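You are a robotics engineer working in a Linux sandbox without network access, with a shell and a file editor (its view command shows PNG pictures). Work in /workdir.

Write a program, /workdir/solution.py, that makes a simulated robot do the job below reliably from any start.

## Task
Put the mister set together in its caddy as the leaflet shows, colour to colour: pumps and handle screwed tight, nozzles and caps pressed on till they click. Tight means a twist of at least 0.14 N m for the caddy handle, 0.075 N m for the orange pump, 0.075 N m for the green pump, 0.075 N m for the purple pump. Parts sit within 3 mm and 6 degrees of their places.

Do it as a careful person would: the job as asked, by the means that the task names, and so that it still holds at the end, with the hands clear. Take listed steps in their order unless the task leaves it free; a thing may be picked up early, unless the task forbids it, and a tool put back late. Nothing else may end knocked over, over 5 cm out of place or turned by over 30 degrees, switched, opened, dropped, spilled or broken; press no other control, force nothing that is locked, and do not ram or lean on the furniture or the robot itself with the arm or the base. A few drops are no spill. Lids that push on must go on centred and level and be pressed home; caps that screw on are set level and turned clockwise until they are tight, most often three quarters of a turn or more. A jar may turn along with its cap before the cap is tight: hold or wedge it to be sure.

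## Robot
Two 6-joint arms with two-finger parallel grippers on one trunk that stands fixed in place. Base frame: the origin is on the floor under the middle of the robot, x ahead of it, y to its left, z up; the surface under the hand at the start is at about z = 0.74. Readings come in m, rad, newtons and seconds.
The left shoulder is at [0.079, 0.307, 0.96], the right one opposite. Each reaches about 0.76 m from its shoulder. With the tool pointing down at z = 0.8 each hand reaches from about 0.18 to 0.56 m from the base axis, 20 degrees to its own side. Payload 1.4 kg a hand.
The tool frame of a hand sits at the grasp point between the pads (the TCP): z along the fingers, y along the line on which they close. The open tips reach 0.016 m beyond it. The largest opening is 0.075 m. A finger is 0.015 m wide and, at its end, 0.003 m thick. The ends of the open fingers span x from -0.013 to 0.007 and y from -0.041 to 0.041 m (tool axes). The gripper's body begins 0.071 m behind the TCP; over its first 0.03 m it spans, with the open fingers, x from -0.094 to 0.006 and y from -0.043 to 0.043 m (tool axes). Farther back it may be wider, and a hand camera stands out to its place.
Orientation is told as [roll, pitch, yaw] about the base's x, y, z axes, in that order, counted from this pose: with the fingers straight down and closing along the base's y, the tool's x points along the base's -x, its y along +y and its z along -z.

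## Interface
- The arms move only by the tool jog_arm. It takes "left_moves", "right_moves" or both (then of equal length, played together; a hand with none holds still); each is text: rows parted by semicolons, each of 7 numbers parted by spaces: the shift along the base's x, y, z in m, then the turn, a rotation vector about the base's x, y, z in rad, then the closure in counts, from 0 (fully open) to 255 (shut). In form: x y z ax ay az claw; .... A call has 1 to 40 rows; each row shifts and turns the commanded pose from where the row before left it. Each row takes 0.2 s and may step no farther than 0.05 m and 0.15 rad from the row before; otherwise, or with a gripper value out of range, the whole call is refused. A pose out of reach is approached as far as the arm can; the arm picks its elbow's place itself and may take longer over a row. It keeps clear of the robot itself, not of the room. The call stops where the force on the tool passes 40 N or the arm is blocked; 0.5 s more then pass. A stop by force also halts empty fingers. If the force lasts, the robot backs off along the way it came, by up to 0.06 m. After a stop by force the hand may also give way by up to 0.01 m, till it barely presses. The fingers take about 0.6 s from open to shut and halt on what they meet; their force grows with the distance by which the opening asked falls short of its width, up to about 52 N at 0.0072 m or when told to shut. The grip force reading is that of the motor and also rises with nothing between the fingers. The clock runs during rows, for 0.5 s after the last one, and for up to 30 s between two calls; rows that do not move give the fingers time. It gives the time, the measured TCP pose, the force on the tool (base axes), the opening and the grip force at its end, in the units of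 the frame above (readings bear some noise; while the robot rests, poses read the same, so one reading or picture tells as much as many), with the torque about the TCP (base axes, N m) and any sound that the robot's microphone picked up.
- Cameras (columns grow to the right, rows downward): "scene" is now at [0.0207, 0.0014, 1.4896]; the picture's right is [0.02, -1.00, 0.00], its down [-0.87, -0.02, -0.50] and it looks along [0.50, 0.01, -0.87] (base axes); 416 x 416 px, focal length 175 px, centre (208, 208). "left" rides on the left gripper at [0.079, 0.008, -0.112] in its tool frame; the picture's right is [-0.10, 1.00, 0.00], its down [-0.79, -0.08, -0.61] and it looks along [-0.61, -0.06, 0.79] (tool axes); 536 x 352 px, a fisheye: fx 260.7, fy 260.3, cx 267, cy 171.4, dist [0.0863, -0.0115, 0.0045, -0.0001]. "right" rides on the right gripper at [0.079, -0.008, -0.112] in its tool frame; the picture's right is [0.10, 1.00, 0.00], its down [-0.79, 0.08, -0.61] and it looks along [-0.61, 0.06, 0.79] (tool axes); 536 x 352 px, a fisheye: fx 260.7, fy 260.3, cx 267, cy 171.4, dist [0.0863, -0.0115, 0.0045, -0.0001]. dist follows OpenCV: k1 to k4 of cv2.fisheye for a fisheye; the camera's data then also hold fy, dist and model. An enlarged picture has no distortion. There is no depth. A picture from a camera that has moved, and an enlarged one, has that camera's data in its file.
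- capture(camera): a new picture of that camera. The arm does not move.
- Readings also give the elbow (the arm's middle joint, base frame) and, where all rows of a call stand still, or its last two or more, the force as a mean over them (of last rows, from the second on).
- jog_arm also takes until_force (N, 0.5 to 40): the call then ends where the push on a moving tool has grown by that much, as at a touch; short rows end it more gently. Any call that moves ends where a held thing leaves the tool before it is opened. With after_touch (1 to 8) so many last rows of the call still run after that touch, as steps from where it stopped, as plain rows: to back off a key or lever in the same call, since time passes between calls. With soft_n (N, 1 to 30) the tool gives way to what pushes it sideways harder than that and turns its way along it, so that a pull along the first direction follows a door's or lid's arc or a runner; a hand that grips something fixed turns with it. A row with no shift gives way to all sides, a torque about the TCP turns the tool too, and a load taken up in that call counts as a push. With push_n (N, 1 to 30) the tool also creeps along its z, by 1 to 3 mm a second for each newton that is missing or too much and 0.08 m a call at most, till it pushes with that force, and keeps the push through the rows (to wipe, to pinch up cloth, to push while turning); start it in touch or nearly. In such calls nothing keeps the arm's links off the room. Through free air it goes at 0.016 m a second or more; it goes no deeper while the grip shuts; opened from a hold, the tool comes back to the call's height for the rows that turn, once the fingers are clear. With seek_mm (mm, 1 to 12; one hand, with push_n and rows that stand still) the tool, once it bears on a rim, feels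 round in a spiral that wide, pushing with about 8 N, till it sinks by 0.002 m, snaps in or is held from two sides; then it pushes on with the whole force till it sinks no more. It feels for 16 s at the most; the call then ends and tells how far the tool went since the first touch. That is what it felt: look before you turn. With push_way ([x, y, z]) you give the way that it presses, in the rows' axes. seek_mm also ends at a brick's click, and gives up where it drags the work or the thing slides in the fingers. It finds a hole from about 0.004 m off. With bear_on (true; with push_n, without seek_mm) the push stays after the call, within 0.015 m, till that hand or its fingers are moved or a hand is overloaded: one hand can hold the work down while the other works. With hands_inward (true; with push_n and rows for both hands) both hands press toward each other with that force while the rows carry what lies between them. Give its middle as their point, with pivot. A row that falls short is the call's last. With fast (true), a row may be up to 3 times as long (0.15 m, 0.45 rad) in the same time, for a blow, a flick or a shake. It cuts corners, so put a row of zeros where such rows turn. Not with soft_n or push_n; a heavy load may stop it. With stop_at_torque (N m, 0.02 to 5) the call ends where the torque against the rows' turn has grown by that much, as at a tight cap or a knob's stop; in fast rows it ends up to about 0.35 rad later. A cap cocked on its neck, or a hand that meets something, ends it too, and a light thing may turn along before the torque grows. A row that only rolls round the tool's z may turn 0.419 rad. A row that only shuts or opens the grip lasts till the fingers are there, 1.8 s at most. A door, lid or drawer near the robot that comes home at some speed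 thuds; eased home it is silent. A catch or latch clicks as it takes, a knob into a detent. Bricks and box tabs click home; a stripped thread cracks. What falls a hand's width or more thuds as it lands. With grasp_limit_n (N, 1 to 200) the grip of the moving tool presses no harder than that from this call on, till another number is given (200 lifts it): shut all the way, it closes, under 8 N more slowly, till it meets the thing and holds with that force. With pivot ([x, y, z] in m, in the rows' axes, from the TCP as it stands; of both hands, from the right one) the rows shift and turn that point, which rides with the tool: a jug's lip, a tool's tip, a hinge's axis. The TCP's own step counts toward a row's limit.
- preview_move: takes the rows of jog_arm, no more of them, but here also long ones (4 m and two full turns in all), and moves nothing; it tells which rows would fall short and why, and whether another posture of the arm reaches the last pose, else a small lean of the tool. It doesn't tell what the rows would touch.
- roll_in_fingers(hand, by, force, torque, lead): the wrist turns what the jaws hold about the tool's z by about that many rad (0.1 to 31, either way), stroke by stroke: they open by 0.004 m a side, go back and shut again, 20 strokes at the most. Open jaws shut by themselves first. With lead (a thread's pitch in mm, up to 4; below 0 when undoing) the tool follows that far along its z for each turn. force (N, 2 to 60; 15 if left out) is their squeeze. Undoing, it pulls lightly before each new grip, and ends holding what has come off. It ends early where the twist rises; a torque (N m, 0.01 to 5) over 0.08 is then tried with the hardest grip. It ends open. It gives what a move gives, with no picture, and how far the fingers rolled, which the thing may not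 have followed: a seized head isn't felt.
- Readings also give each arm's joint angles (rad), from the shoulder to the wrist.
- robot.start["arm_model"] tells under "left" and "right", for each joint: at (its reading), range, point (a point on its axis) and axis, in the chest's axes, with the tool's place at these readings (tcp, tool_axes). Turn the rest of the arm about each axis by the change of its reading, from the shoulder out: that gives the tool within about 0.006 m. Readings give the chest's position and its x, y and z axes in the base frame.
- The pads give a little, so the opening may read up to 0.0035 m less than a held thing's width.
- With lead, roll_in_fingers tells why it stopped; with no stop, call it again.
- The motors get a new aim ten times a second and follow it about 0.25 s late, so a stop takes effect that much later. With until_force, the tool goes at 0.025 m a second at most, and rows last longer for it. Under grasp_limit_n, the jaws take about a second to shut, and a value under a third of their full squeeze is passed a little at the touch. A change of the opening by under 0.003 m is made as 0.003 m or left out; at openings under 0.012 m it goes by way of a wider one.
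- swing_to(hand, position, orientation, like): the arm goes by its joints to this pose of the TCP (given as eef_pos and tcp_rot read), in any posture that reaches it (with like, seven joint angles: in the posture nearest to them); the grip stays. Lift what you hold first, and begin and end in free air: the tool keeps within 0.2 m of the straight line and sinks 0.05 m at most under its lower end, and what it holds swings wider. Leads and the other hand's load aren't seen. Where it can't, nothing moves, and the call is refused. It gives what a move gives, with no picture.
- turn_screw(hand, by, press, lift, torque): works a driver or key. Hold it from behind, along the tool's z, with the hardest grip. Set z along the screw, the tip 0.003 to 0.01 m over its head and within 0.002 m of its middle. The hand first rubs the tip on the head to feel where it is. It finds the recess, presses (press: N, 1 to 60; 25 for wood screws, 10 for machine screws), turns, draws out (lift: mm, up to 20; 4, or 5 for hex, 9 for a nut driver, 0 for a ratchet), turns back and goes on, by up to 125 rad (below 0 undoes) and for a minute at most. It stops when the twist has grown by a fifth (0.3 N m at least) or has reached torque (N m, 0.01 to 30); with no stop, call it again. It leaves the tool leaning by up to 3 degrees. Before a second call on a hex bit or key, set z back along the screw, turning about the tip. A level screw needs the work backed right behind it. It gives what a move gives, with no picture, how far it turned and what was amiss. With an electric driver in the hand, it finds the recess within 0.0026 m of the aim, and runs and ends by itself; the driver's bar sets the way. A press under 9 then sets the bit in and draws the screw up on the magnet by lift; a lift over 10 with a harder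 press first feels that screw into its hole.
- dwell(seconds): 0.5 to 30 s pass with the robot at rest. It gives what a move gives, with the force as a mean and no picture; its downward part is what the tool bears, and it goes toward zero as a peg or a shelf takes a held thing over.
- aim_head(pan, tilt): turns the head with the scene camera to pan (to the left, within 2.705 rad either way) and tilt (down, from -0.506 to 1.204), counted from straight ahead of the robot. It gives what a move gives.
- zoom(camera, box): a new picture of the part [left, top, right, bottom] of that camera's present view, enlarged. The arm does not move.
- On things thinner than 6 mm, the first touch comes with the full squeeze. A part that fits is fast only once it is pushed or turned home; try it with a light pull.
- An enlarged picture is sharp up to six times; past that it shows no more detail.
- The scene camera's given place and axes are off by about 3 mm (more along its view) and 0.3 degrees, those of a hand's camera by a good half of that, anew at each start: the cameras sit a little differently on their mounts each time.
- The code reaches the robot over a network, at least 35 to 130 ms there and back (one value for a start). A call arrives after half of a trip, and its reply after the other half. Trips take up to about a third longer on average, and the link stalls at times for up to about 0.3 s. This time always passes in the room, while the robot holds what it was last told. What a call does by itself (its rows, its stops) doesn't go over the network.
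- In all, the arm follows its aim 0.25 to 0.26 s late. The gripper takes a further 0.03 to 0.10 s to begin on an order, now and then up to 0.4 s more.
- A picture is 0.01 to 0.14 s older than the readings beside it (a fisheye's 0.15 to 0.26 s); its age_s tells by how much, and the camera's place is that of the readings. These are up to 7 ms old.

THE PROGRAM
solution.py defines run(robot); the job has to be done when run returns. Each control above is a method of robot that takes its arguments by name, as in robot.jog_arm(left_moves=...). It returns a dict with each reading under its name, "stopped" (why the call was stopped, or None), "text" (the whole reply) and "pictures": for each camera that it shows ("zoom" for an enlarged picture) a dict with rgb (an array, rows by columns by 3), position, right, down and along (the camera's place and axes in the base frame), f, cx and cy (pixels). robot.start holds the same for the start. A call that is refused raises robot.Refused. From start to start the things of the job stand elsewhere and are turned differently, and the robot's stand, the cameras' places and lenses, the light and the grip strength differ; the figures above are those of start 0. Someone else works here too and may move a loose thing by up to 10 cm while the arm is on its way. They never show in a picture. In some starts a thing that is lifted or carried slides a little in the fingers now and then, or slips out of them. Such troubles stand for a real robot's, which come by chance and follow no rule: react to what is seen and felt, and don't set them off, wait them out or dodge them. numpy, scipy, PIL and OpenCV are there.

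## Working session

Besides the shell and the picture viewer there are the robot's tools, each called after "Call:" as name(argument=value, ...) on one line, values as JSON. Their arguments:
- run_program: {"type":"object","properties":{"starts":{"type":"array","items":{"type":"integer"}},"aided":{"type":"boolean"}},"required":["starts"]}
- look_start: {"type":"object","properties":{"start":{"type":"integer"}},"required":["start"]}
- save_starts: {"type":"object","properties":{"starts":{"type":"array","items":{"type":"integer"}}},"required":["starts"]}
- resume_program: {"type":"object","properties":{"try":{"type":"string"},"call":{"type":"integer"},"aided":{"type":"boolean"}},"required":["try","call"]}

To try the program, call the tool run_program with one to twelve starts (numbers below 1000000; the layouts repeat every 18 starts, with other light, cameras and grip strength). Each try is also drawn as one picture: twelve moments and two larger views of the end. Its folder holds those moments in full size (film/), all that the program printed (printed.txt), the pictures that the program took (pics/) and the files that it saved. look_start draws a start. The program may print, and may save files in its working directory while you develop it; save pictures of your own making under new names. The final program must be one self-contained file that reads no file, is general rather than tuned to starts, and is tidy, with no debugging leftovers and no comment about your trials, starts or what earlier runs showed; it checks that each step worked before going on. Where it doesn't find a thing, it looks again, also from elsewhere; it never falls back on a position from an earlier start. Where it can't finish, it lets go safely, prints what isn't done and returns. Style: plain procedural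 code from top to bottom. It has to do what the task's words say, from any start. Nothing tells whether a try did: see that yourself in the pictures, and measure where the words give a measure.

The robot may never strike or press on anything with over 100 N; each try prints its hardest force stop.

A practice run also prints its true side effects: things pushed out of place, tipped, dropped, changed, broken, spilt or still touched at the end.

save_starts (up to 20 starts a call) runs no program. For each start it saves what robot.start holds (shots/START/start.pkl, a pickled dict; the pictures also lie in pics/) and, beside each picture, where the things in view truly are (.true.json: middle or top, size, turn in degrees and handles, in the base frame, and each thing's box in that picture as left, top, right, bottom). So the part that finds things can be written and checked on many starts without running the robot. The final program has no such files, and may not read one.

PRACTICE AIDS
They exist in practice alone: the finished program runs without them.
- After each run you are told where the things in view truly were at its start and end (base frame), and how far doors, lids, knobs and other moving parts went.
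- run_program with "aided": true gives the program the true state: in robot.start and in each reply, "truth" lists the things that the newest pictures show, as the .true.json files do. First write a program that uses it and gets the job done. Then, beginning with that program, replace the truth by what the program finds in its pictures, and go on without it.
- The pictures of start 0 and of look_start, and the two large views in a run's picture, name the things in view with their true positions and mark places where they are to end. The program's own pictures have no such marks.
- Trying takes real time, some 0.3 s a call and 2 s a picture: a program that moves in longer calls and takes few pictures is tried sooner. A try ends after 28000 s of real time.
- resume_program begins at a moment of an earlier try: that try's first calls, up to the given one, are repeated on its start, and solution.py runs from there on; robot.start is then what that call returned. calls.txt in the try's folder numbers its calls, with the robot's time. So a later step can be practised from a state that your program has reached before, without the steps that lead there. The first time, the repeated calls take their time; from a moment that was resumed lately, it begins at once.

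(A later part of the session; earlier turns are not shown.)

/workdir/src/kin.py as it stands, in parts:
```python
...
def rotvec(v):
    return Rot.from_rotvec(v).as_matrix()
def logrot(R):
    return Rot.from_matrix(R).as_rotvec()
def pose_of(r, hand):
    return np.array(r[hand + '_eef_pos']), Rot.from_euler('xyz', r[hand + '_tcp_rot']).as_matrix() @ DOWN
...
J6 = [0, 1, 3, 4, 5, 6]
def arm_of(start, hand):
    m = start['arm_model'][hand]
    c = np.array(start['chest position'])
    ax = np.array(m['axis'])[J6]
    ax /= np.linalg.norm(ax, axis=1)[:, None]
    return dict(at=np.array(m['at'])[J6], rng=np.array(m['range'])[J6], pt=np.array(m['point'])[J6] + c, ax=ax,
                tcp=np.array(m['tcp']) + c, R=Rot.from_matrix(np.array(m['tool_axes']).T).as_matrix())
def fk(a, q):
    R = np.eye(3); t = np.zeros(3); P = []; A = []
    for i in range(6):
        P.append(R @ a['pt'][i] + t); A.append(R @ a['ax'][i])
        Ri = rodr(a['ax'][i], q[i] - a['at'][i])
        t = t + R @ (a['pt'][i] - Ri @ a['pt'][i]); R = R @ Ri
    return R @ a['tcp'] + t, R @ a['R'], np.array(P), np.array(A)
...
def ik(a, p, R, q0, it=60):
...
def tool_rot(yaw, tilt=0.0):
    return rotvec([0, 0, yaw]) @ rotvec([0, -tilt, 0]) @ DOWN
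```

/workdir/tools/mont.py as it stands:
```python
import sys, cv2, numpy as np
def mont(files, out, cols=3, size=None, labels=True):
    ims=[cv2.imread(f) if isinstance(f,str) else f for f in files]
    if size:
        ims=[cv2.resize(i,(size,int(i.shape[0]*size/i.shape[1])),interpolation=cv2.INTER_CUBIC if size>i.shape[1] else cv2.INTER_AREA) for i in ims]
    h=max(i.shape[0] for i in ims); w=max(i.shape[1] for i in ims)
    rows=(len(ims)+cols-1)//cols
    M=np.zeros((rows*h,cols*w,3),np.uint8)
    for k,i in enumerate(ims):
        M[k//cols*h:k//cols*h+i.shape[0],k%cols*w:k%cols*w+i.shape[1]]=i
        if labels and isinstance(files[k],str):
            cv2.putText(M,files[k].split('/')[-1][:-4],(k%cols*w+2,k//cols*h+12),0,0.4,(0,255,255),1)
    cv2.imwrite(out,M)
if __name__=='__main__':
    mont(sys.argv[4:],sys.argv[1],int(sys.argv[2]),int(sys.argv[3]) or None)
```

```bash
cd /workdir; ls runs/003_start0; head -39 runs/003_start0/printed.txt | cut -c1-130 | sed 's/  */ /g'; python3 tools/mont.py tmp/a.png 3 520 runs/003_start0/pics/00[1-9]_zoom.png
```

```text
calls.txt
film
film.png
log.pkl
pics
printed.txt
solution.py
/workdir/runs/003_start0 True ['.link', 'solution.py', 'printed.txt', 'pics']
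right t 2.5 cmd [ 0.25 -0.5 1. ] err mm [-2.3 4.3 -1.1] deg [-0.32 0.49 -0.06] F [-1.2, 0.4, -0.9] [0.03, -0.02, 0.01] None
left t 4.2 cmd [0.25 0.5 1. ] err mm [ 0. -1.7 -1.1] deg [ 0.2 -0.04 -0.8 ] F [-2.9, -1.6, -1.3] [0.03, -0.01, -0.02] None
right t 7.5 cmd [ 0.38 -0.12 0.93] err mm [-2. -1.8 1.2] deg [ 0.4 -0.37 -0.86] F [-4.2, -2.2, -2.0] [0.05, -0.08, -0.03] None
right t 8.2 cmd [ 0.38 -0.12 0.93] err mm [-2.2 -0.7 1.2] deg [ 0.45 -0.47 -0.63] F [-4.3, -1.9, -0.6] [0.04, -0.01, -0.05] None
right t 9.0 cmd [ 0.38 -0.12 0.93] err mm [-2.2 -0.7 1.2] deg [ 0.45 -0.47 -0.63] F [-2.9, -1.3, -1.1] [0.01, -0.04, -0.03] None
right t 9.8 cmd [ 0.3815 -0.12 0.93 ] err mm [-1.8 -0.5 1.5] deg [ 0.4 -0.37 -0.63] F [-0.8, -1.8, -0.2] [0.0, 0.01, -0.05] 
right t 10.6 cmd [ 0.383 -0.12 0.93 ] err mm [-2.5 0.2 0.8] deg [ 0.34 -0.14 -0.46] F [-4.2, -1.7, -0.9] [0.02, 0.02, -0.01] N
right t 11.4 cmd [ 0.3845 -0.12 0.93 ] err mm [-2.8 0.1 0.7] deg [ 0.34 -0.14 -0.52] F [-3.6, -1.3, -1.3] [0.05, 0.01, -0.02
right t 12.2 cmd [ 0.386 -0.12 0.93 ] err mm [-2.8 0.6 1. ] deg [ 0.34 -0.27 -0.4 ] F [-1.9, -2.6, -1.5] [0.02, -0.01, -0.06] 
right t 12.9 cmd [ 0.3875 -0.12 0.93 ] err mm [-2.3 0.5 0.7] deg [ 0.34 -0.27 -0.34] F [-5.0, -1.7, -1.0] [0.02, 0.02, -0.05
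right t 13.7 cmd [ 0.389 -0.12 0.93 ] err mm [-3. 1.2 1. ] deg [ 0.34 -0.27 -0.23] F [-4.2, -1.8, -2.1] [0.05, -0.01, -0.03] 
right t 14.5 cmd [ 0.3905 -0.12 0.93 ] err mm [-3.3 1.6 0.4] deg [ 0.37 -0.19 -0.11] F [-3.3, -0.8, -0.9] [0.04, -0.02, -0.0
right t 15.3 cmd [ 0.392 -0.12 0.93 ] err mm [-2.5 2.1 1. ] deg [ 0.42 -0.29 -0.11] F [-3.6, -1.3, -1.4] [-0.01, 0.0, -0.04] N
right t 16.1 cmd [ 0.3905 -0.12 0.93 ] err mm [-0.9 2.3 1.1] deg [ 0.43 -0.42 -0.11] F [0.7, 0.6, 0.3] [0.04, -0.02, -0.03] 
right t 16.9 cmd [ 0.389 -0.12 0.93 ] err mm [0.3 2.5 1.2] deg [ 0.43 -0.42 -0.11] F [1.8, 0.2, 1.5] [0.03, -0.01, -0.01] None
right t 17.6 cmd [ 0.3875 -0.12 0.93 ] err mm [-0.3 1.6 -0.6] deg [ 0.26 0.01 -0.11] F [1.4, 0.1, 0.6] [0.03, 0.03, -0.04] N
right t 18.4 cmd [ 0.386 -0.12 0.93 ] err mm [-1.4 1.6 -2.9] deg [-0.05 0.56 0.06] F [0.1, 0.6, 0.1] [0.02, 0.01, 0.02] None
right t 19.2 cmd [ 0.3845 -0.12 0.93 ] err mm [-1. 0.6 -3.9] deg [-0.13 0.71 0.06] F [2.6, 1.3, -0.1] [0.0, 0.02, 0.0] Non
right t 20.0 cmd [ 0.383 -0.12 0.93 ] err mm [-0.5 0.2 -3.3] deg [-0.13 0.71 0.06] F [2.3, 2.0, 0.1] [0.02, 0.06, 0.01] None
right t 20.8 cmd [ 0.3815 -0.12 0.93 ] err mm [-0.3 -0.2 -3.4] deg [-0.13 0.71 0.06] F [2.5, 1.0, 0.8] [-0.02, 0.01, 0.04] N
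right t 21.6 cmd [ 0.38 -0.12 0.93] err mm [-0.6 -0.7 -3.3] deg [-0.13 0.71 0.06] F [2.5, 0.9, -0.1] [0.01, 0.03, 0.03] None
right t 22.4 cmd [ 0.38 -0.1185 0.93 ] err mm [-1. -1.4 -3.5] deg [-0.18 0.69 0.17] F [2.8, 0.0, -0.5] [0.04, 0.0, 0.03] No
right t 23.1 cmd [ 0.38 -0.117 0.93 ] err mm [-1.6 -2.3 -3.3] deg [-0.23 0.79 0.17] F [0.7, 0.2, 0.1] [0.02, 0.03, 0.04] None
right t 23.9 cmd [ 0.38 -0.1155 0.93 ] err mm [-2.3 -2.5 -3.5] deg [-0.23 0.79 0.17] F [-1.9, -2.1, -1.0] [0.01, 0.02, 0.03]
right t 24.7 cmd [ 0.38 -0.114 0.93 ] err mm [-2.6 -3. -3.3] deg [-0.23 0.79 0.06] F [-0.3, -1.1, -0.9] [0.03, -0.01, 0.05] N
right t 25.5 cmd [ 0.38 -0.1125 0.93 ] err mm [-2.9 -2.7 -2.5] deg [-0.15 0.64 0.17] F [-1.9, -0.5, -0.1] [0.02, -0.01, 0.05
right t 26.3 cmd [ 0.38 -0.111 0.93 ] err mm [-2. -2.4 -1.1] deg [0.09 0.31 0.06] F [-1.7, -1.5, -0.8] [-0.01, 0.04, 0.0] None
right t 27.1 cmd [ 0.38 -0.1095 0.93 ] err mm [-0.4 -2.2 0.6] deg [ 0.23 -0.07 0.17] F [-2.0, -1.2, -0.7] [0.01, -0.02, 0.05
right t 27.9 cmd [ 0.38 -0.108 0.93 ] err mm [-0.2 -1.2 1.3] deg [ 0.39 -0.24 0.17] F [-3.2, -1.0, 0.1] [0.06, 0.02, 0.02] Non
right t 28.7 cmd [ 0.38 -0.1095 0.93 ] err mm [ 0. -0. 1.4] deg [ 0.39 -0.24 0.17] F [-1.5, -1.7, -1.0] [0.04, 0.04, -0.03
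right t 29.5 cmd [ 0.38 -0.111 0.93 ] err mm [0.5 1. 1.3] deg [ 0.39 -0.24 0.06] F [-0.5, -0.6, 0.2] [0.08, 0.01, 0.04] None
right t 30.3 cmd [ 0.38 -0.1125 0.93 ] err mm [0.8 2.1 1.3] deg [ 0.42 -0.29 -0.06] F [1.0, 0.7, 0.3] [0.03, 0.04, -0.01] None
right t 31.1 cmd [ 0.38 -0.114 0.93 ] err mm [0.3 2.4 0.7] deg [ 0.34 -0.14 -0.06] F [1.6, 0.3, 0.9] [0.02, -0.01, 0.01] None
right t 31.9 cmd [ 0.38 -0.1155 0.93 ] err mm [-1. 3.1 -0.7] deg [ 0.1 0.18 -0.11] F [1.8, 1.6, 0.0] [0.05, -0.04, -0.02] 
right t 32.6 cmd [ 0.38 -0.117 0.93 ] err mm [-0.4 2.7 -0.7] deg [ 0.15 0.21 -0.29] F [2.2, 1.4, 0.9] [0.01, -0.01, 0.0] None
right t 33.4 cmd [ 0.38 -0.1185 0.93 ] err mm [-1.7 1.8 -2.4] deg [-0.07 0.61 -0.29] F [1.8, 1.3, 0.6] [0.02, 0.01, -0.06] N
right t 34.2 cmd [ 0.38 -0.12 0.93] err mm [-2.2 1.5 -3.6] deg [-0.13 0.71 -0.29] F [2.7, 1.8, 1.1] [0.02, 0.03, -0.01] None
right t 35.1 cmd [ 0.38 -0.12 0.9315] err mm [-2.4 1.3 -5. ] deg [-0.23 0.79 -0.23] F [1.2, 0.8, -0.2] [0.01, 0.02, -0.01] 
```

View /workdir/tmp/a.png

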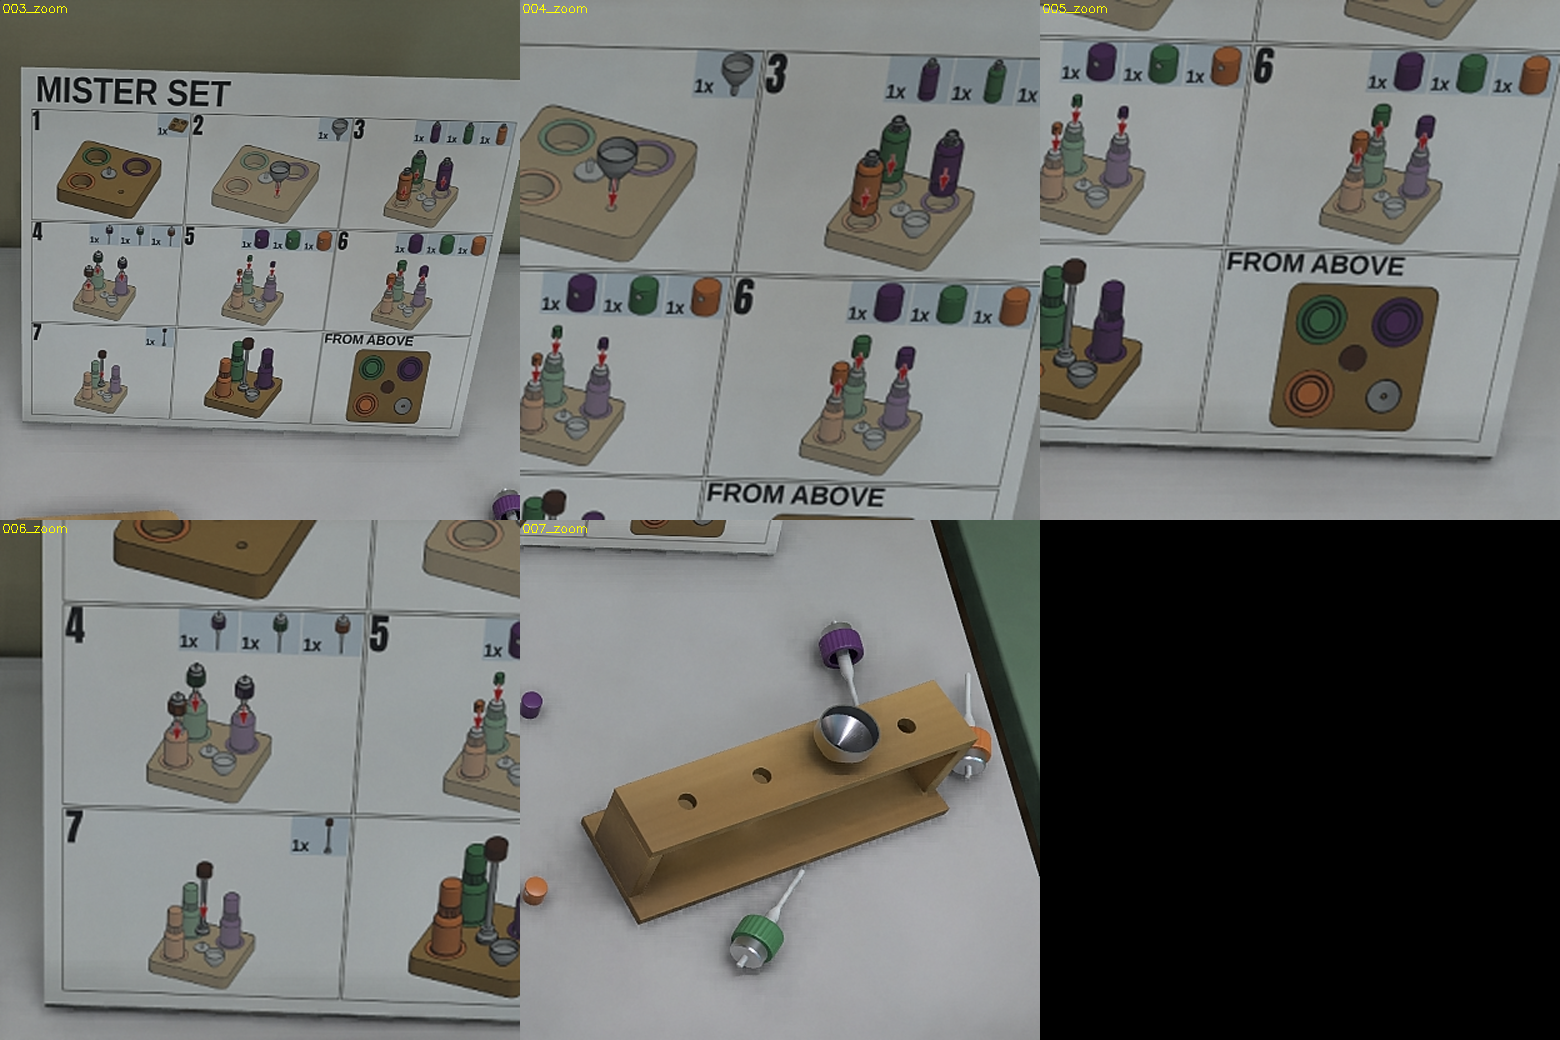

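```bash
cd /workdir; cat > tmp/an.py <<'EOF'
import sys; sys.path.insert(0,'src')
from kin import *
import pickle
np.set_printoptions(linewidth=200,suppress=True,precision=1)
s=pickle.load(open('shots/0/start.pkl','rb'))
log=pickle.load(open('runs/003_start0/log.pkl','rb'))
a=arm_of(s,'right')
q0=None
for h,p,R,r in log[2::2]:
    q=np.array(r[h+'_joint angles'])[J6]
    qc,e=ik(a,p,R,q)
    pm,Rm=pose_of(r,h)
    qm,e=ik(a,pm,Rm,q)
    if q0 is None: q0=qc
    print(((qc-q0)*1000).round(0),((qm-qc)*1000).round(1),((qm-q)*1000).round(0))
EOF
python3 tmp/an.py
```

```text
[0. 0. 0. 0. 0. 0.] [ -4.2 -21.   26.1 -14.2  -2.8  10.8] [ 1. -2.  3. -3.  1.  1.]
[-0.  0. -0.  0. -0. -0.] [ -1.2 -21.5  26.5 -16.1  -2.8   9.8] [-0. -3.  3. -3.  1. -0.]
[ -4.  11. -18.   6.   0.  -4.] [  0.9 -14.5  18.6  -9.1  -3.9   8.9] [ 0. -1.  2.  0. -0. -1.]
[ -7.  23. -36.  13.   0.  -7.] [  2.6 -17.1  21.6 -11.5  -2.9   9.6] [ 1. -2.  1.  0.  1. -0.]
[-11.  34. -54.  20.   0. -11.] [  4.4 -16.7  21.2 -11.5  -2.9   8.4] [ 1.  0. -0.  0.  1. -0.]
[-14.  46. -73.  26.   0. -14.] [  5.5 -14.1  17.1 -11.   -4.    7.5] [-0. -1.  1. -1. -0. -0.]
[-11.  34. -54.  20.   0. -11.] [ 3.5 -4.4  0.6 -6.1 -2.9  5.5] [ 0. -1.  3. -1.  1. -1.]
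[ -7.  23. -36.  13.   0.  -7.] [ 3.5  8.2  0.2  0.6 -4.1  2.5] [-0. -0.  0.  0. -0. -1.]
[ -4.  11. -18.   6.   0.  -4.] [-0.5 11.9 -3.4  3.5 -4.1 -1.5] [-1. -1.  1. -0. -0. -1.]
[-0.  0. -0.  0. -0. -0.] [-2.3  9.6  0.3  2.1 -4.1 -3.3] [ 1. -1.  1. -1. -0.  1.]
[  6.   6. -10.   4.  -0.   6.] [-3.9  4.6  8.5  0.9 -3.1 -6.9] [1. 1. 1. 1. 1. 0.]
[ 13.  13. -20.   7.  -0.  13.] [-4.4 -0.8 16.9 -2.1 -3.3 -5.4] [-1. -0. -0.  1.  0.  1.]
[ 19.  19. -30.  11.  -0.  19.] [-4.1 -8.4 18.3 -6.  -4.1 -5.1] [ 1. -1.  1.  1. -0.  1.]
[ 25.  26. -41.  15.   0.  25.] [ -3.5 -11.2  11.2  -7.1  -3.8  -6.4] [ 1. -1.  1. -0. -0. -0.]
[ 19.  19. -30.  11.  -0.  19.] [ 0.1 -3.7 -0.6 -2.9 -3.8 -0.9] [-1. -1. -0.  0. -0. -1.]
[ 13.  13. -20.   7.  -0.  13.] [ 3.   0.9 -4.9 -1.  -3.8  4. ] [-0. -1.  2.  0. -0. -0.]
[  6.   6. -10.   4.  -0.   6.] [ 4.   6.4 -6.9  2.4 -4.1  9. ] [-1. -2.  2.  0. -0.  0.]
[ 0.  0. -0.  0.  0.  0.] [ 3.6  8.3  3.5  0.1 -4.2  8.6] [-0. -2.  4. -3. -1.  1.]
[  0.  -1. -11.  12.   0.   0.] [ 3.1 11.7 10.2 -5.9 -3.3  7.1] [ 1. -1.  2. -0.  0.  1.]
[  0.  -1. -22.  23.   0.   0.] [  2.4  11.4  14.9 -10.4  -3.3   6.4] [ 0. -0.  1. -0.  0.  0.]
[  0.  -1. -33.  35.   0.   0.] [  2.7   9.8  20.4 -13.3  -4.3   4.7] [-1. -1. -0. -0. -1. -1.]
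[  0.  -2. -45.  47.   0.   0.] [  1.7  10.   17.4 -10.4  -4.3   5.7] [-0. -1. -1.  0. -1. -0.]
[  0.  -1. -33.  35.   0.   0.] [ 1.9 10.3  3.9 -0.3 -4.2  5.9] [ 0. -1. -1.  1. -1. -0.]
[  0.  -1. -22.  23.   0.   0.] [ 2.4  8.9 -5.5  5.5 -3.2  6.4] [ 1. -2.  1. -0.  1.  0.]
[  0.  -1. -11.  12.   0.   0.] [ 2.4  7.3 -3.8  5.4 -3.2  6.4] [ 0. -1.  2.  0.  1.  0.]
[ 0. -0. -0.  0.  0.  0.] [ 1.7  6.9 -1.1  3.2 -3.2  5.7] [-0. -0.  2. -1.  1. -0.]
```

```bash
cd /workdir
cat > src/dev.py <<'EOF'
import sys, pickle, time
from kin import *
import cv2
np.set_printoptions(linewidth=200, suppress=True, precision=4)
MOUNT = {}
class Bot:
    def __init__(s, robot, start=None):
        s.robot = robot; s.r = robot.start; st = start or robot.start
        s.arm = {h: arm_of(st, h) for h in ('left', 'right')}
        s.qc = {h: s.q(h) for h in s.arm}
        s.claw = {h: 0 for h in s.arm}
        s.fish = {}
        s.mount = {}
        for h in s.arm:
            pic = st['pictures'][h]; p, R = pose_of(st, h)
            C = np.array([pic['right'], pic['down'], pic['along']]).T
            s.mount[h] = (R.T @ (pic['position'] - p), R.T @ C)
            s.fish[h] = pic
        s.log = []
    def q(s, h):
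        return np.array(s.r[h + '_joint angles'])[J6]
    def rows(s, h, qs):
        out = []; p0, R0 = fk(s.arm[h], s.qc[h])[:2]
        for q in qs:
            p1, R1 = fk(s.arm[h], q)[:2]
            out.append('%.5f %.5f %.5f %.5f %.5f %.5f %d' % (*(p1 - p0), *logrot(R1 @ R0.T), s.claw[h])); p0, R0 = p1, R1
        return out
    def moveq(s, h, q, speed=1.0, **kw):
        q0 = s.qc[h]; n = 1
        while True:
            qs = [q0 + (q - q0) * (k + 1) / n for k in range(n)]
            v = np.array([[float(x) for x in r.split()] for r in s.rows(h, qs)])
            if np.linalg.norm(v[:, :3], axis=1).max() < 0.045 * speed and np.linalg.norm(v[:, 3:6], axis=1).max() < 0.14 * speed: break
            n += 1
        for k in range(0, n, 40):
            s.r = s.robot.jog_arm(**{h + '_moves': ';'.join(s.rows(h, qs[k:k + 40]))}, **kw)
            s.qc[h] = qs[k:k + 40][-1]
            if s.r['stopped']:
                print('STOP', s.r['stopped']); s.qc[h] = s.q(h); break
        return s.r
    def solve(s, h, p, R):
        a = s.arm[h]; best = None
        az = np.arctan2(p[1] - a['pt'][0][1], p[0] - a['pt'][0][0]) * a['ax'][0][2]
        for q0 in (s.qc[h], [az, 0.5, 1.6, 0.8, 1.57, 0], [az, 0.5, 1.6, 0.8, 1.57, 1.5], [az, 0.5, 1.6, 0.8, 1.57, -1.5]):
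            q, e = ik(a, np.array(p), R, q0)
            if e < 1e-4: return q
    def go(s, h, p, R, **kw):
        q = s.solve(h, p, R)
        if q is None:
            print('no ik', h, p); return None
        return s.moveq(h, q, **kw)
    def cam(s, h):
        p, R = pose_of(s.r, h)
        return p + R @ s.mount[h][0], R @ s.mount[h][1]
    def look(s, h, P, half, tag=''):
        if h == 'scene':
            pic = s.robot.start['pictures']['scene'] if not hasattr(s, 'scene') else s.scene
            v = np.array([pic['right'], pic['down'], pic['along']]) @ (np.array(P) - pic['position'])
            c = v[:2] / v[2] * pic['f'] + [pic['cx'], pic['cy']]; w = half / v[2] * pic['f']; lim = [416, 416]
        else:
            c0, C = s.cam(h); v = C.T @ (np.array(P) - c0); pic = s.fish[h]
            th = np.arctan2(np.hypot(v[0], v[1]), v[2]); k = pic['dist']
            td = th * (1 + k[0] * th ** 2 + k[1] * th ** 4 + k[2] * th ** 6 + k[3] * th ** 8)
            c = v[:2] / np.hypot(v[0], v[1]) * td * pic['f'] + [pic['cx'], pic['cy']]; w = half / np.linalg.norm(v) * pic['f']; lim = [536, 352]
        w = min(w, lim[1] / 2)
        c = np.clip(c, w, np.array(lim) - w)
        r = s.robot.zoom(camera=h, box=[int(c[0] - w), int(c[1] - w), int(c[0] + w), int(c[1] + w)])
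        pic = r['pictures']['zoom']
        s.log.append(dict(tag=tag, cam=h, pic=pic, qc=dict(s.qc), r={k: v for k, v in s.r.items() if k not in ('pictures', 'text')}))
        return pic
    def save(s):
        pickle.dump(dict(start={k: v for k, v in s.robot.start.items()}, log=s.log), open('log.pkl', 'wb'))
EOF
cat > solution.py <<'EOF'
import sys; sys.path.insert(0, '/workdir/src')
from dev import *
def run(robot):
    b = Bot(robot)
    T = {t['name']: t for t in robot.start['truth']}
    c = np.array(T['bamboo caddy']['centre']); c[2] = 0.765
    rng = np.random.default_rng(1)
    b.go('right', [0.25, -0.5, 1.0], tool_rot(-0.8))
    b.go('left', [0.25, 0.5, 1.0], tool_rot(0.8))
    b.look('scene', c, 0.12, 'caddy')
    for h in ('right', 'left'):
        home = b.qc[h]
        n = 0
        while n < (30 if h == 'right' else 14):
            sg = 1 if h == 'right' else -1
            R = rotvec(np.r_[rng.normal(0, 0.3, 2), 0]) @ tool_rot(sg * 0.5 + rng.uniform(-1.6, 1.6), rng.uniform(0, 0.3))
            C = R @ b.mount[h][1]
            d = C @ np.array([0, -0.33, 1]); d /= np.linalg.norm(d)
            cam = c - d * rng.uniform(0.24, 0.33)
            p = cam - R @ b.mount[h][0]
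            if p[2] < 0.88 or cam[2] < 0.94 or (h == 'left' and (p[1] > 0.13 or cam[1] > 0.13) and min(p[2], cam[2] - 0.03) < 0.93): continue
            q = b.solve(h, p, R)
            if q is None or q[2] < 0.45 or np.min(np.minimum(q - b.arm[h]['rng'][:, 0], b.arm[h]['rng'][:, 1] - q)) < 0.05: continue
            if min(fk(b.arm[h], b.qc[h] + (q - b.qc[h]) * t)[0][2] for t in np.linspace(0, 1, 20)) < 0.875: continue
            b.moveq(h, q)
            robot.dwell(seconds=0.5); b.r = robot.dwell(seconds=0.5)
            b.look(h, c, 0.125, 'caddy')
            n += 1
        b.moveq(h, home)
    b.save()
EOF
```

```text
(no output)
```

Call:
run_program(starts=[0], aided=true)

```text
start 0: the program ran to its end; ended at 221 s after 181 calls; force stops 0; side effects: none; picture: runs/004_start0/film.png
truly, at the start (base frame, m): bamboo caddy middle [0.485, -0.008, 0.76], turned -175.0 degrees; orange bottle middle [0.542, 0.135, 0.782], turned 167.0 degrees; green bottle middle [0.446, 0.251, 0.782], turned 158.0 degrees; purple bottle middle [0.431, 0.403, 0.782], turned -9.0 degrees; refill funnel middle [0.461, -0.332, 0.813], turned -158.0 degrees; caddy handle middle [0.313, 0.251, 0.812], turned -164.0 degrees; orange pump middle [0.52, -0.453, 0.753], turned -14.0 degrees; orange nozzle middle [0.391, -0.151, 0.747], turned -151.0 degrees; orange cap middle [0.365, 0.131, 0.754], turned -11.0 degrees; green pump middle [0.373, -0.296, 0.752], turned -130.0 degrees; green nozzle middle [0.346, 0.044, 0.747], turned 33.0 degrees; green cap middle [0.353, 0.189, 0.754], turned -174.0 degrees; purple pump middle [0.563, -0.38, 0.753], turned -179.0 degrees; purple nozzle middle [0.534, -0.159, 0.747], turned 21.0 degrees; purple cap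 middle [0.288, 0.333, 0.754], turned 92.0 degrees; soap box middle [0.415, 0.485, 0.748], turned -84.0 degrees
truly, at the end (base frame, m): bamboo caddy middle [0.485, -0.008, 0.76], turned -175.0 degrees; orange bottle middle [0.542, 0.135, 0.782], turned 167.0 degrees; green bottle middle [0.446, 0.251, 0.782], turned 158.0 degrees; purple bottle middle [0.431, 0.403, 0.782], turned -9.0 degrees; refill funnel middle [0.461, -0.332, 0.813], turned -158.0 degrees; caddy handle middle [0.313, 0.251, 0.812], turned -164.0 degrees; orange pump middle [0.52, -0.453, 0.753], turned -14.0 degrees; orange nozzle middle [0.391, -0.151, 0.747], turned -151.0 degrees; orange cap middle [0.365, 0.131, 0.754], turned -11.0 degrees; green pump middle [0.373, -0.296, 0.752], turned -130.0 degrees; green nozzle middle [0.346, 0.044, 0.747], turned 33.0 degrees; green cap middle [0.353, 0.189, 0.754], turned -174.0 degrees; purple pump middle [0.563, -0.38, 0.753], turned -179.0 degrees; purple nozzle middle [0.534, -0.159, 0.747], turned 21.0 degrees; purple cap middle [0.288, 0.333, 0.754], turned 92.0 degrees; soap box middle [0.415, 0.485, 0.748], turned -84.0 degrees
```

```bash
cd /workdir; d=$(ls -d runs/*|tail -1); python3 tools/mont.py tmp/a.png 5 300 $(ls $d/pics/*_zoom.png | head -15)
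```

```text
(no output)
```

View /workdir/tmp/a.png

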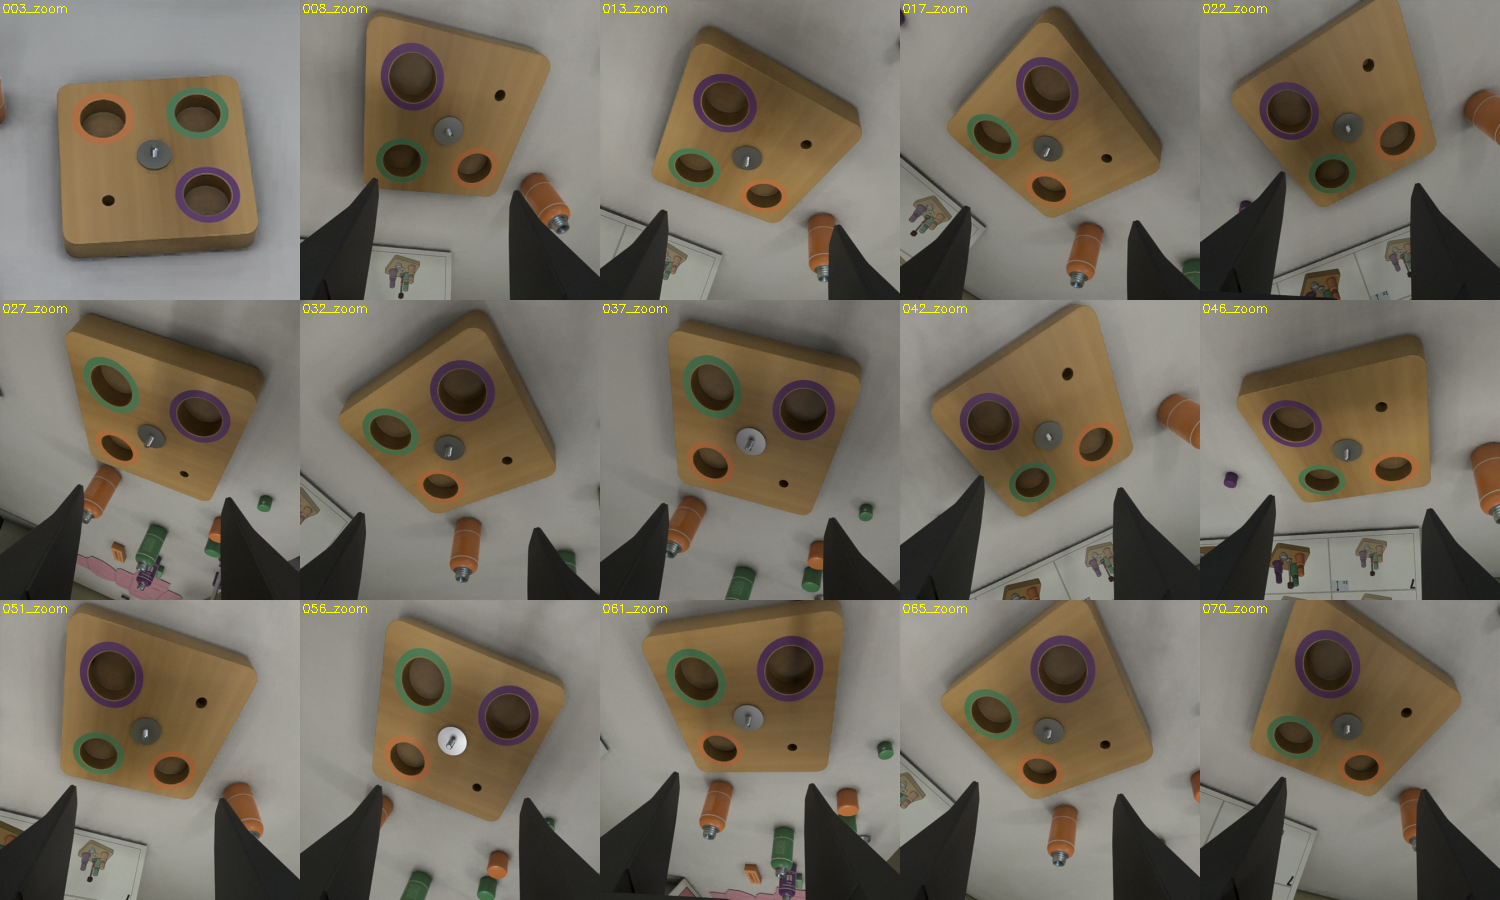

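```bash
cd /workdir; cat > src/vis.py <<'EOF'
import numpy as np, cv2
from scipy.optimize import least_squares
from scipy.ndimage import map_coordinates, gaussian_filter1d
from kin import *
def camof(pic):
    C = np.array([pic['right'], pic['down'], pic['along']]).T
    return np.array(pic['position']), Rot.from_matrix(C).as_matrix()
def proj(pic, cam, P):
    v = (np.asarray(P) - cam[0]) @ cam[1]
    return v[..., :2] / v[..., 2:] * pic['f'] + [pic['cx'] - .5, pic['cy'] - .5]
def circle(c, r, n=40):
    t = np.linspace(0, 2 * np.pi, n, endpoint=False)
    return np.asarray(c) + r * np.c_[np.cos(t), np.sin(t), 0 * t], np.c_[-np.sin(t), np.cos(t), 0 * t]
def logimg(pic):
    im = cv2.GaussianBlur(pic['rgb'].astype(np.float32), (0, 0), 0.8)
    L = np.log(im + 12)
    m = L.mean(2, keepdims=True)
    return np.dstack([(L - m) * 2.5, m])
def edges(img, uv, nrm, reach):
    s = np.arange(-reach - 1, reach + 1.01, 0.5)
    pts = uv[:, None] + s[None, :, None] * nrm[:, None]
    prof = cv2.remap(img, pts[..., 0].astype(np.float32), pts[..., 1].astype(np.float32), cv2.INTER_LINEAR, borderMode=cv2.BORDER_REPLICATE)
    g = np.linalg.norm(prof[:, 4:] - prof[:, :-4], axis=2); s = s[2:-2]
    k = np.clip(np.argmax(g * np.exp(-0.5 * (s / reach) ** 2), 1), 1, len(s) - 2); i = np.arange(len(uv))
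    a, b, c = g[i, k - 1], g[i, k], g[i, k + 1]
    d = s[k] + 0.25 * np.clip((a - c) / np.minimum(a - 2 * b + c, -1e-9), -1, 1)
    h, w = img.shape[:2]
    ok = (b > 0.05) & (uv > 2).all(1) & (uv < [w - 3, h - 3]).all(1) & (b >= a) & (b >= c)
    return uv + d[:, None] * nrm, ok
def normals(pic, cam, P, T):
    uv = proj(pic, cam, P); t = proj(pic, cam, P + 1e-4 * T) - uv
    t /= np.linalg.norm(t, axis=1)[:, None]
    return uv, np.c_[t[:, 1], -t[:, 0]]
EOF
cat > tmp/cal1.py <<'EOF'
import sys; sys.path[:0]=['src','tools']
from vis import *
from mont import mont
import pickle
np.set_printoptions(linewidth=200,suppress=True,precision=4)
D=pickle.load(open('runs/004_start0/log.pkl','rb'))
Rc=rotvec([0,0,np.radians(-175+180)]); c0=np.array([.485,-.008,.764])
def model(g):
    a,ro,rh,ah,rd,zd=g
    parts=[circle([a,a,0],ro,60),circle([a,-a,0],ro,60),circle([-a,-a,0],ro,60),circle([-ah,ah,0],rh,20),circle([0,0,zd],rd,30)]
    t=np.linspace(-.06,.06,20)
    for d in ([1,0,0],[0,1,0],[-1,0,0],[0,-1,0]):
        d=np.array(d); e=np.cross([0,0,1],d); parts.append((d*.076+t[:,None]*e,np.tile(e,(20,1))))
    return c0+np.vstack([p[0] for p in parts])@Rc.T, np.vstack([p[1] for p in parts])@Rc.T
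g=np.array([.042,.024,.0045,.04,.013,.001])
def blob(pic,lo,hi,smin,near):
    hsv=cv2.cvtColor(cv2.GaussianBlur(pic['rgb'],(0,0),1),cv2.COLOR_RGB2HSV)
    m=((hsv[...,0]>=lo)&(hsv[...,0]<=hi)&(hsv[...,1]>smin)).astype(np.uint8)
    best=None
    for c in cv2.findContours(m,cv2.RETR_EXTERNAL,cv2.CHAIN_APPROX_NONE)[0]:
        if len(c)>60:
            e=np.array(cv2.fitEllipse(cv2.convexHull(c))[0]); 
            if best is None or np.linalg.norm(e-near)<np.linalg.norm(best-near): best=e
    return best
def camx(cam,x): return cam[0]+x[:3], rotvec(x[3:])@cam[1]
obs=[]
for L in D['log']:
    pic=L['pic']; cam=camof(pic); P=c0+np.array([[1,1,0],[1,-1,0],[-1,-1,0]])*g[0]@Rc.T
    uv=proj(pic,cam,P)
    pu=blob(pic,125,165,70,uv[2]); sh=pu-uv[2]
    m=np.array([blob(pic,5,14,150,uv[0]+sh),blob(pic,45,85,70,uv[1]+sh),pu])
    x=least_squares(lambda x:np.r_[(proj(pic,camx(cam,x),P)-m).ravel(),x[:3]*200,x[3:]*20],np.zeros(6),loss='soft_l1').x
    obs.append(dict(pic=pic,cam=camx(cam,x),img=logimg(pic),L=L))
for it,reach in enumerate([8,6,4,3,2,2,2]):
    P,T=model(g)
    for o in obs:
        uv,n=normals(o['pic'],o['cam'],P,T); o['m'],o['ok']=edges(o['img'],uv,n,reach); o['n']=n
    def res(o,cam,P): return ((proj(o['pic'],cam,P)-o['m'])*o['n']).sum(1)[o['ok']]
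    def full(x):
        P,_=model(x[:6]); return [res(o,camx(o['cam'],x[6+6*i:12+6*i]),P) for i,o in enumerate(obs)]
    for inner in range(3):
        H=np.zeros((6,6)); b=np.zeros(6); st=[]
        P,_=model(g)
        for o in obs:
            r=res(o,o['cam'],P); w=1/(1+(r/(0.25*reach))**2)
            Jg=np.array([(res(o,o['cam'],model(g+1e-6*e)[0])-r)/1e-6 for e in np.eye(6)]).T
            Jc=np.array([(res(o,camx(o['cam'],1e-6*e),P)-r)/1e-6 for e in np.eye(6)]).T
            A=np.linalg.inv(Jc.T@(Jc*w[:,None])); B=Jg.T@(Jc*w[:,None])
            H+=Jg.T@(Jg*w[:,None])-B@A@B.T; b+=Jg.T@(w*r)-B@A@Jc.T@(w*r); st.append((A,B,Jc.T@(w*r)))
            o['r']=r
        dg=-np.linalg.solve(H,b); g=g+dg
        for o,(A,B,bb) in zip(obs,st): o['cam']=camx(o['cam'],-A@(bb+B.T@dg)); o['cov']=A
    print(g*1000, np.median(np.abs(np.concatenate([o['r'] for o in obs]))))
print(np.array([np.mean(np.abs(o['r'])<.7) for o in obs]).round(2))
pickle.dump([(o['L']['cam'],o['L']['qc'],o['L']['r'],camof(o['pic']),o['cam'],o['cov']) for o in obs],open('tmp/cal.pkl','wb'))
for o in obs[:10]:
    cam=camof(o['pic']); print(o['L']['cam'],((o['cam'][0]-cam[0])*1000).round(1),np.degrees(logrot(o['cam'][1]@cam[1].T)).round(2))
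EOF
python3 tmp/cal1.py
```

```text
[39.2395 21.6357  4.4028 37.2404 13.4823  4.8684] 1.646571588510527
[38.9062 21.5503  4.554  37.0711 13.5729  5.2897] 1.076338033847564
[38.6466 21.499   4.5839 36.7753 13.5386  5.4622] 0.6451920203929662
[38.4767 21.4494  4.6233 36.5753 13.4941  5.5769] 0.45110688882958017
[38.4083 21.425   4.6395 36.5266 13.4777  5.6271] 0.29566944368068915
[38.3551 21.4053  4.6312 36.4712 13.4737  5.6607] 0.2630938190563751
[38.3176 21.3837  4.6334 36.456  13.4692  5.6865] 0.24087609464241103
[0.88 0.93 0.92 0.94 0.87 0.88 0.89 0.85 0.83 0.84 0.91 0.87 0.9  0.89 0.91 0.9  0.86 0.92 0.9  0.91 0.87 0.85 0.88 0.87 0.86 0.83 0.8  0.87 0.84 0.84 0.87 0.82 0.84 0.93 0.89 0.8  0.89 0.82 0.88
 0.88 0.88 0.81 0.83 0.92 0.82]
scene [ -0.9  35.1 -45.5] [-2.46 -1.92 -0.84]
right [  0.7 -10.  -16.9] [ 2.57 -1.73  2.89]
right [  8.8 -10.2  -8. ] [1.63 0.32 2.83]
right [  8.9  -7.  -10. ] [1.28 0.12 2.5 ]
right [-5.2 -7.3 -8.7] [ 1.5  -1.75  2.26]
right [0.4 4.  2. ] [-0.6  -1.08  1.31]
right [  2.2   2.6 -13.4] [ 0.7  -1.48  1.31]
right [-11.3  10.1  -1.1] [-1.02 -3.03  0.78]
right [ -4.9 -11.1 -10. ] [ 2.21 -1.91  2.81]
right [ 0.9 -1.8 -5.2] [0.29 0.25 1.13]
```

```bash
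cd /workdir; cat >> tmp/cal1.py <<'EOF'
ims=[]
for k,cam in ((0,camof(obs[0]['pic'])),(12,obs[12]['cam'])):
    o=obs[k]; s=np.arange(-90,90,0.25)/1000
    X,Y=np.meshgrid(-s,-s,indexing='ij'); P=c0+np.dstack([X,Y,0*X])@Rc.T
    uv=proj(o['pic'],cam,P).astype(np.float32); im=cv2.remap(o['pic']['rgb'][...,::-1].copy(),uv[...,0],uv[...,1],cv2.INTER_CUBIC)
    for p in (model(g)[0]-c0)@Rc: im[int((.09-p[0])*4000),int((.09-p[1])*4000)]=(255,255,255)
    for t in range(0,720,40): cv2.line(im,(t,0),(t,8),(0,0,255)); cv2.line(im,(0,t),(8,t),(0,0,255))
    ims.append(im)
mont(ims,'tmp/a.png',2)
EOF
python3 tmp/cal1.py >/dev/null
```

```text
(no output)
```

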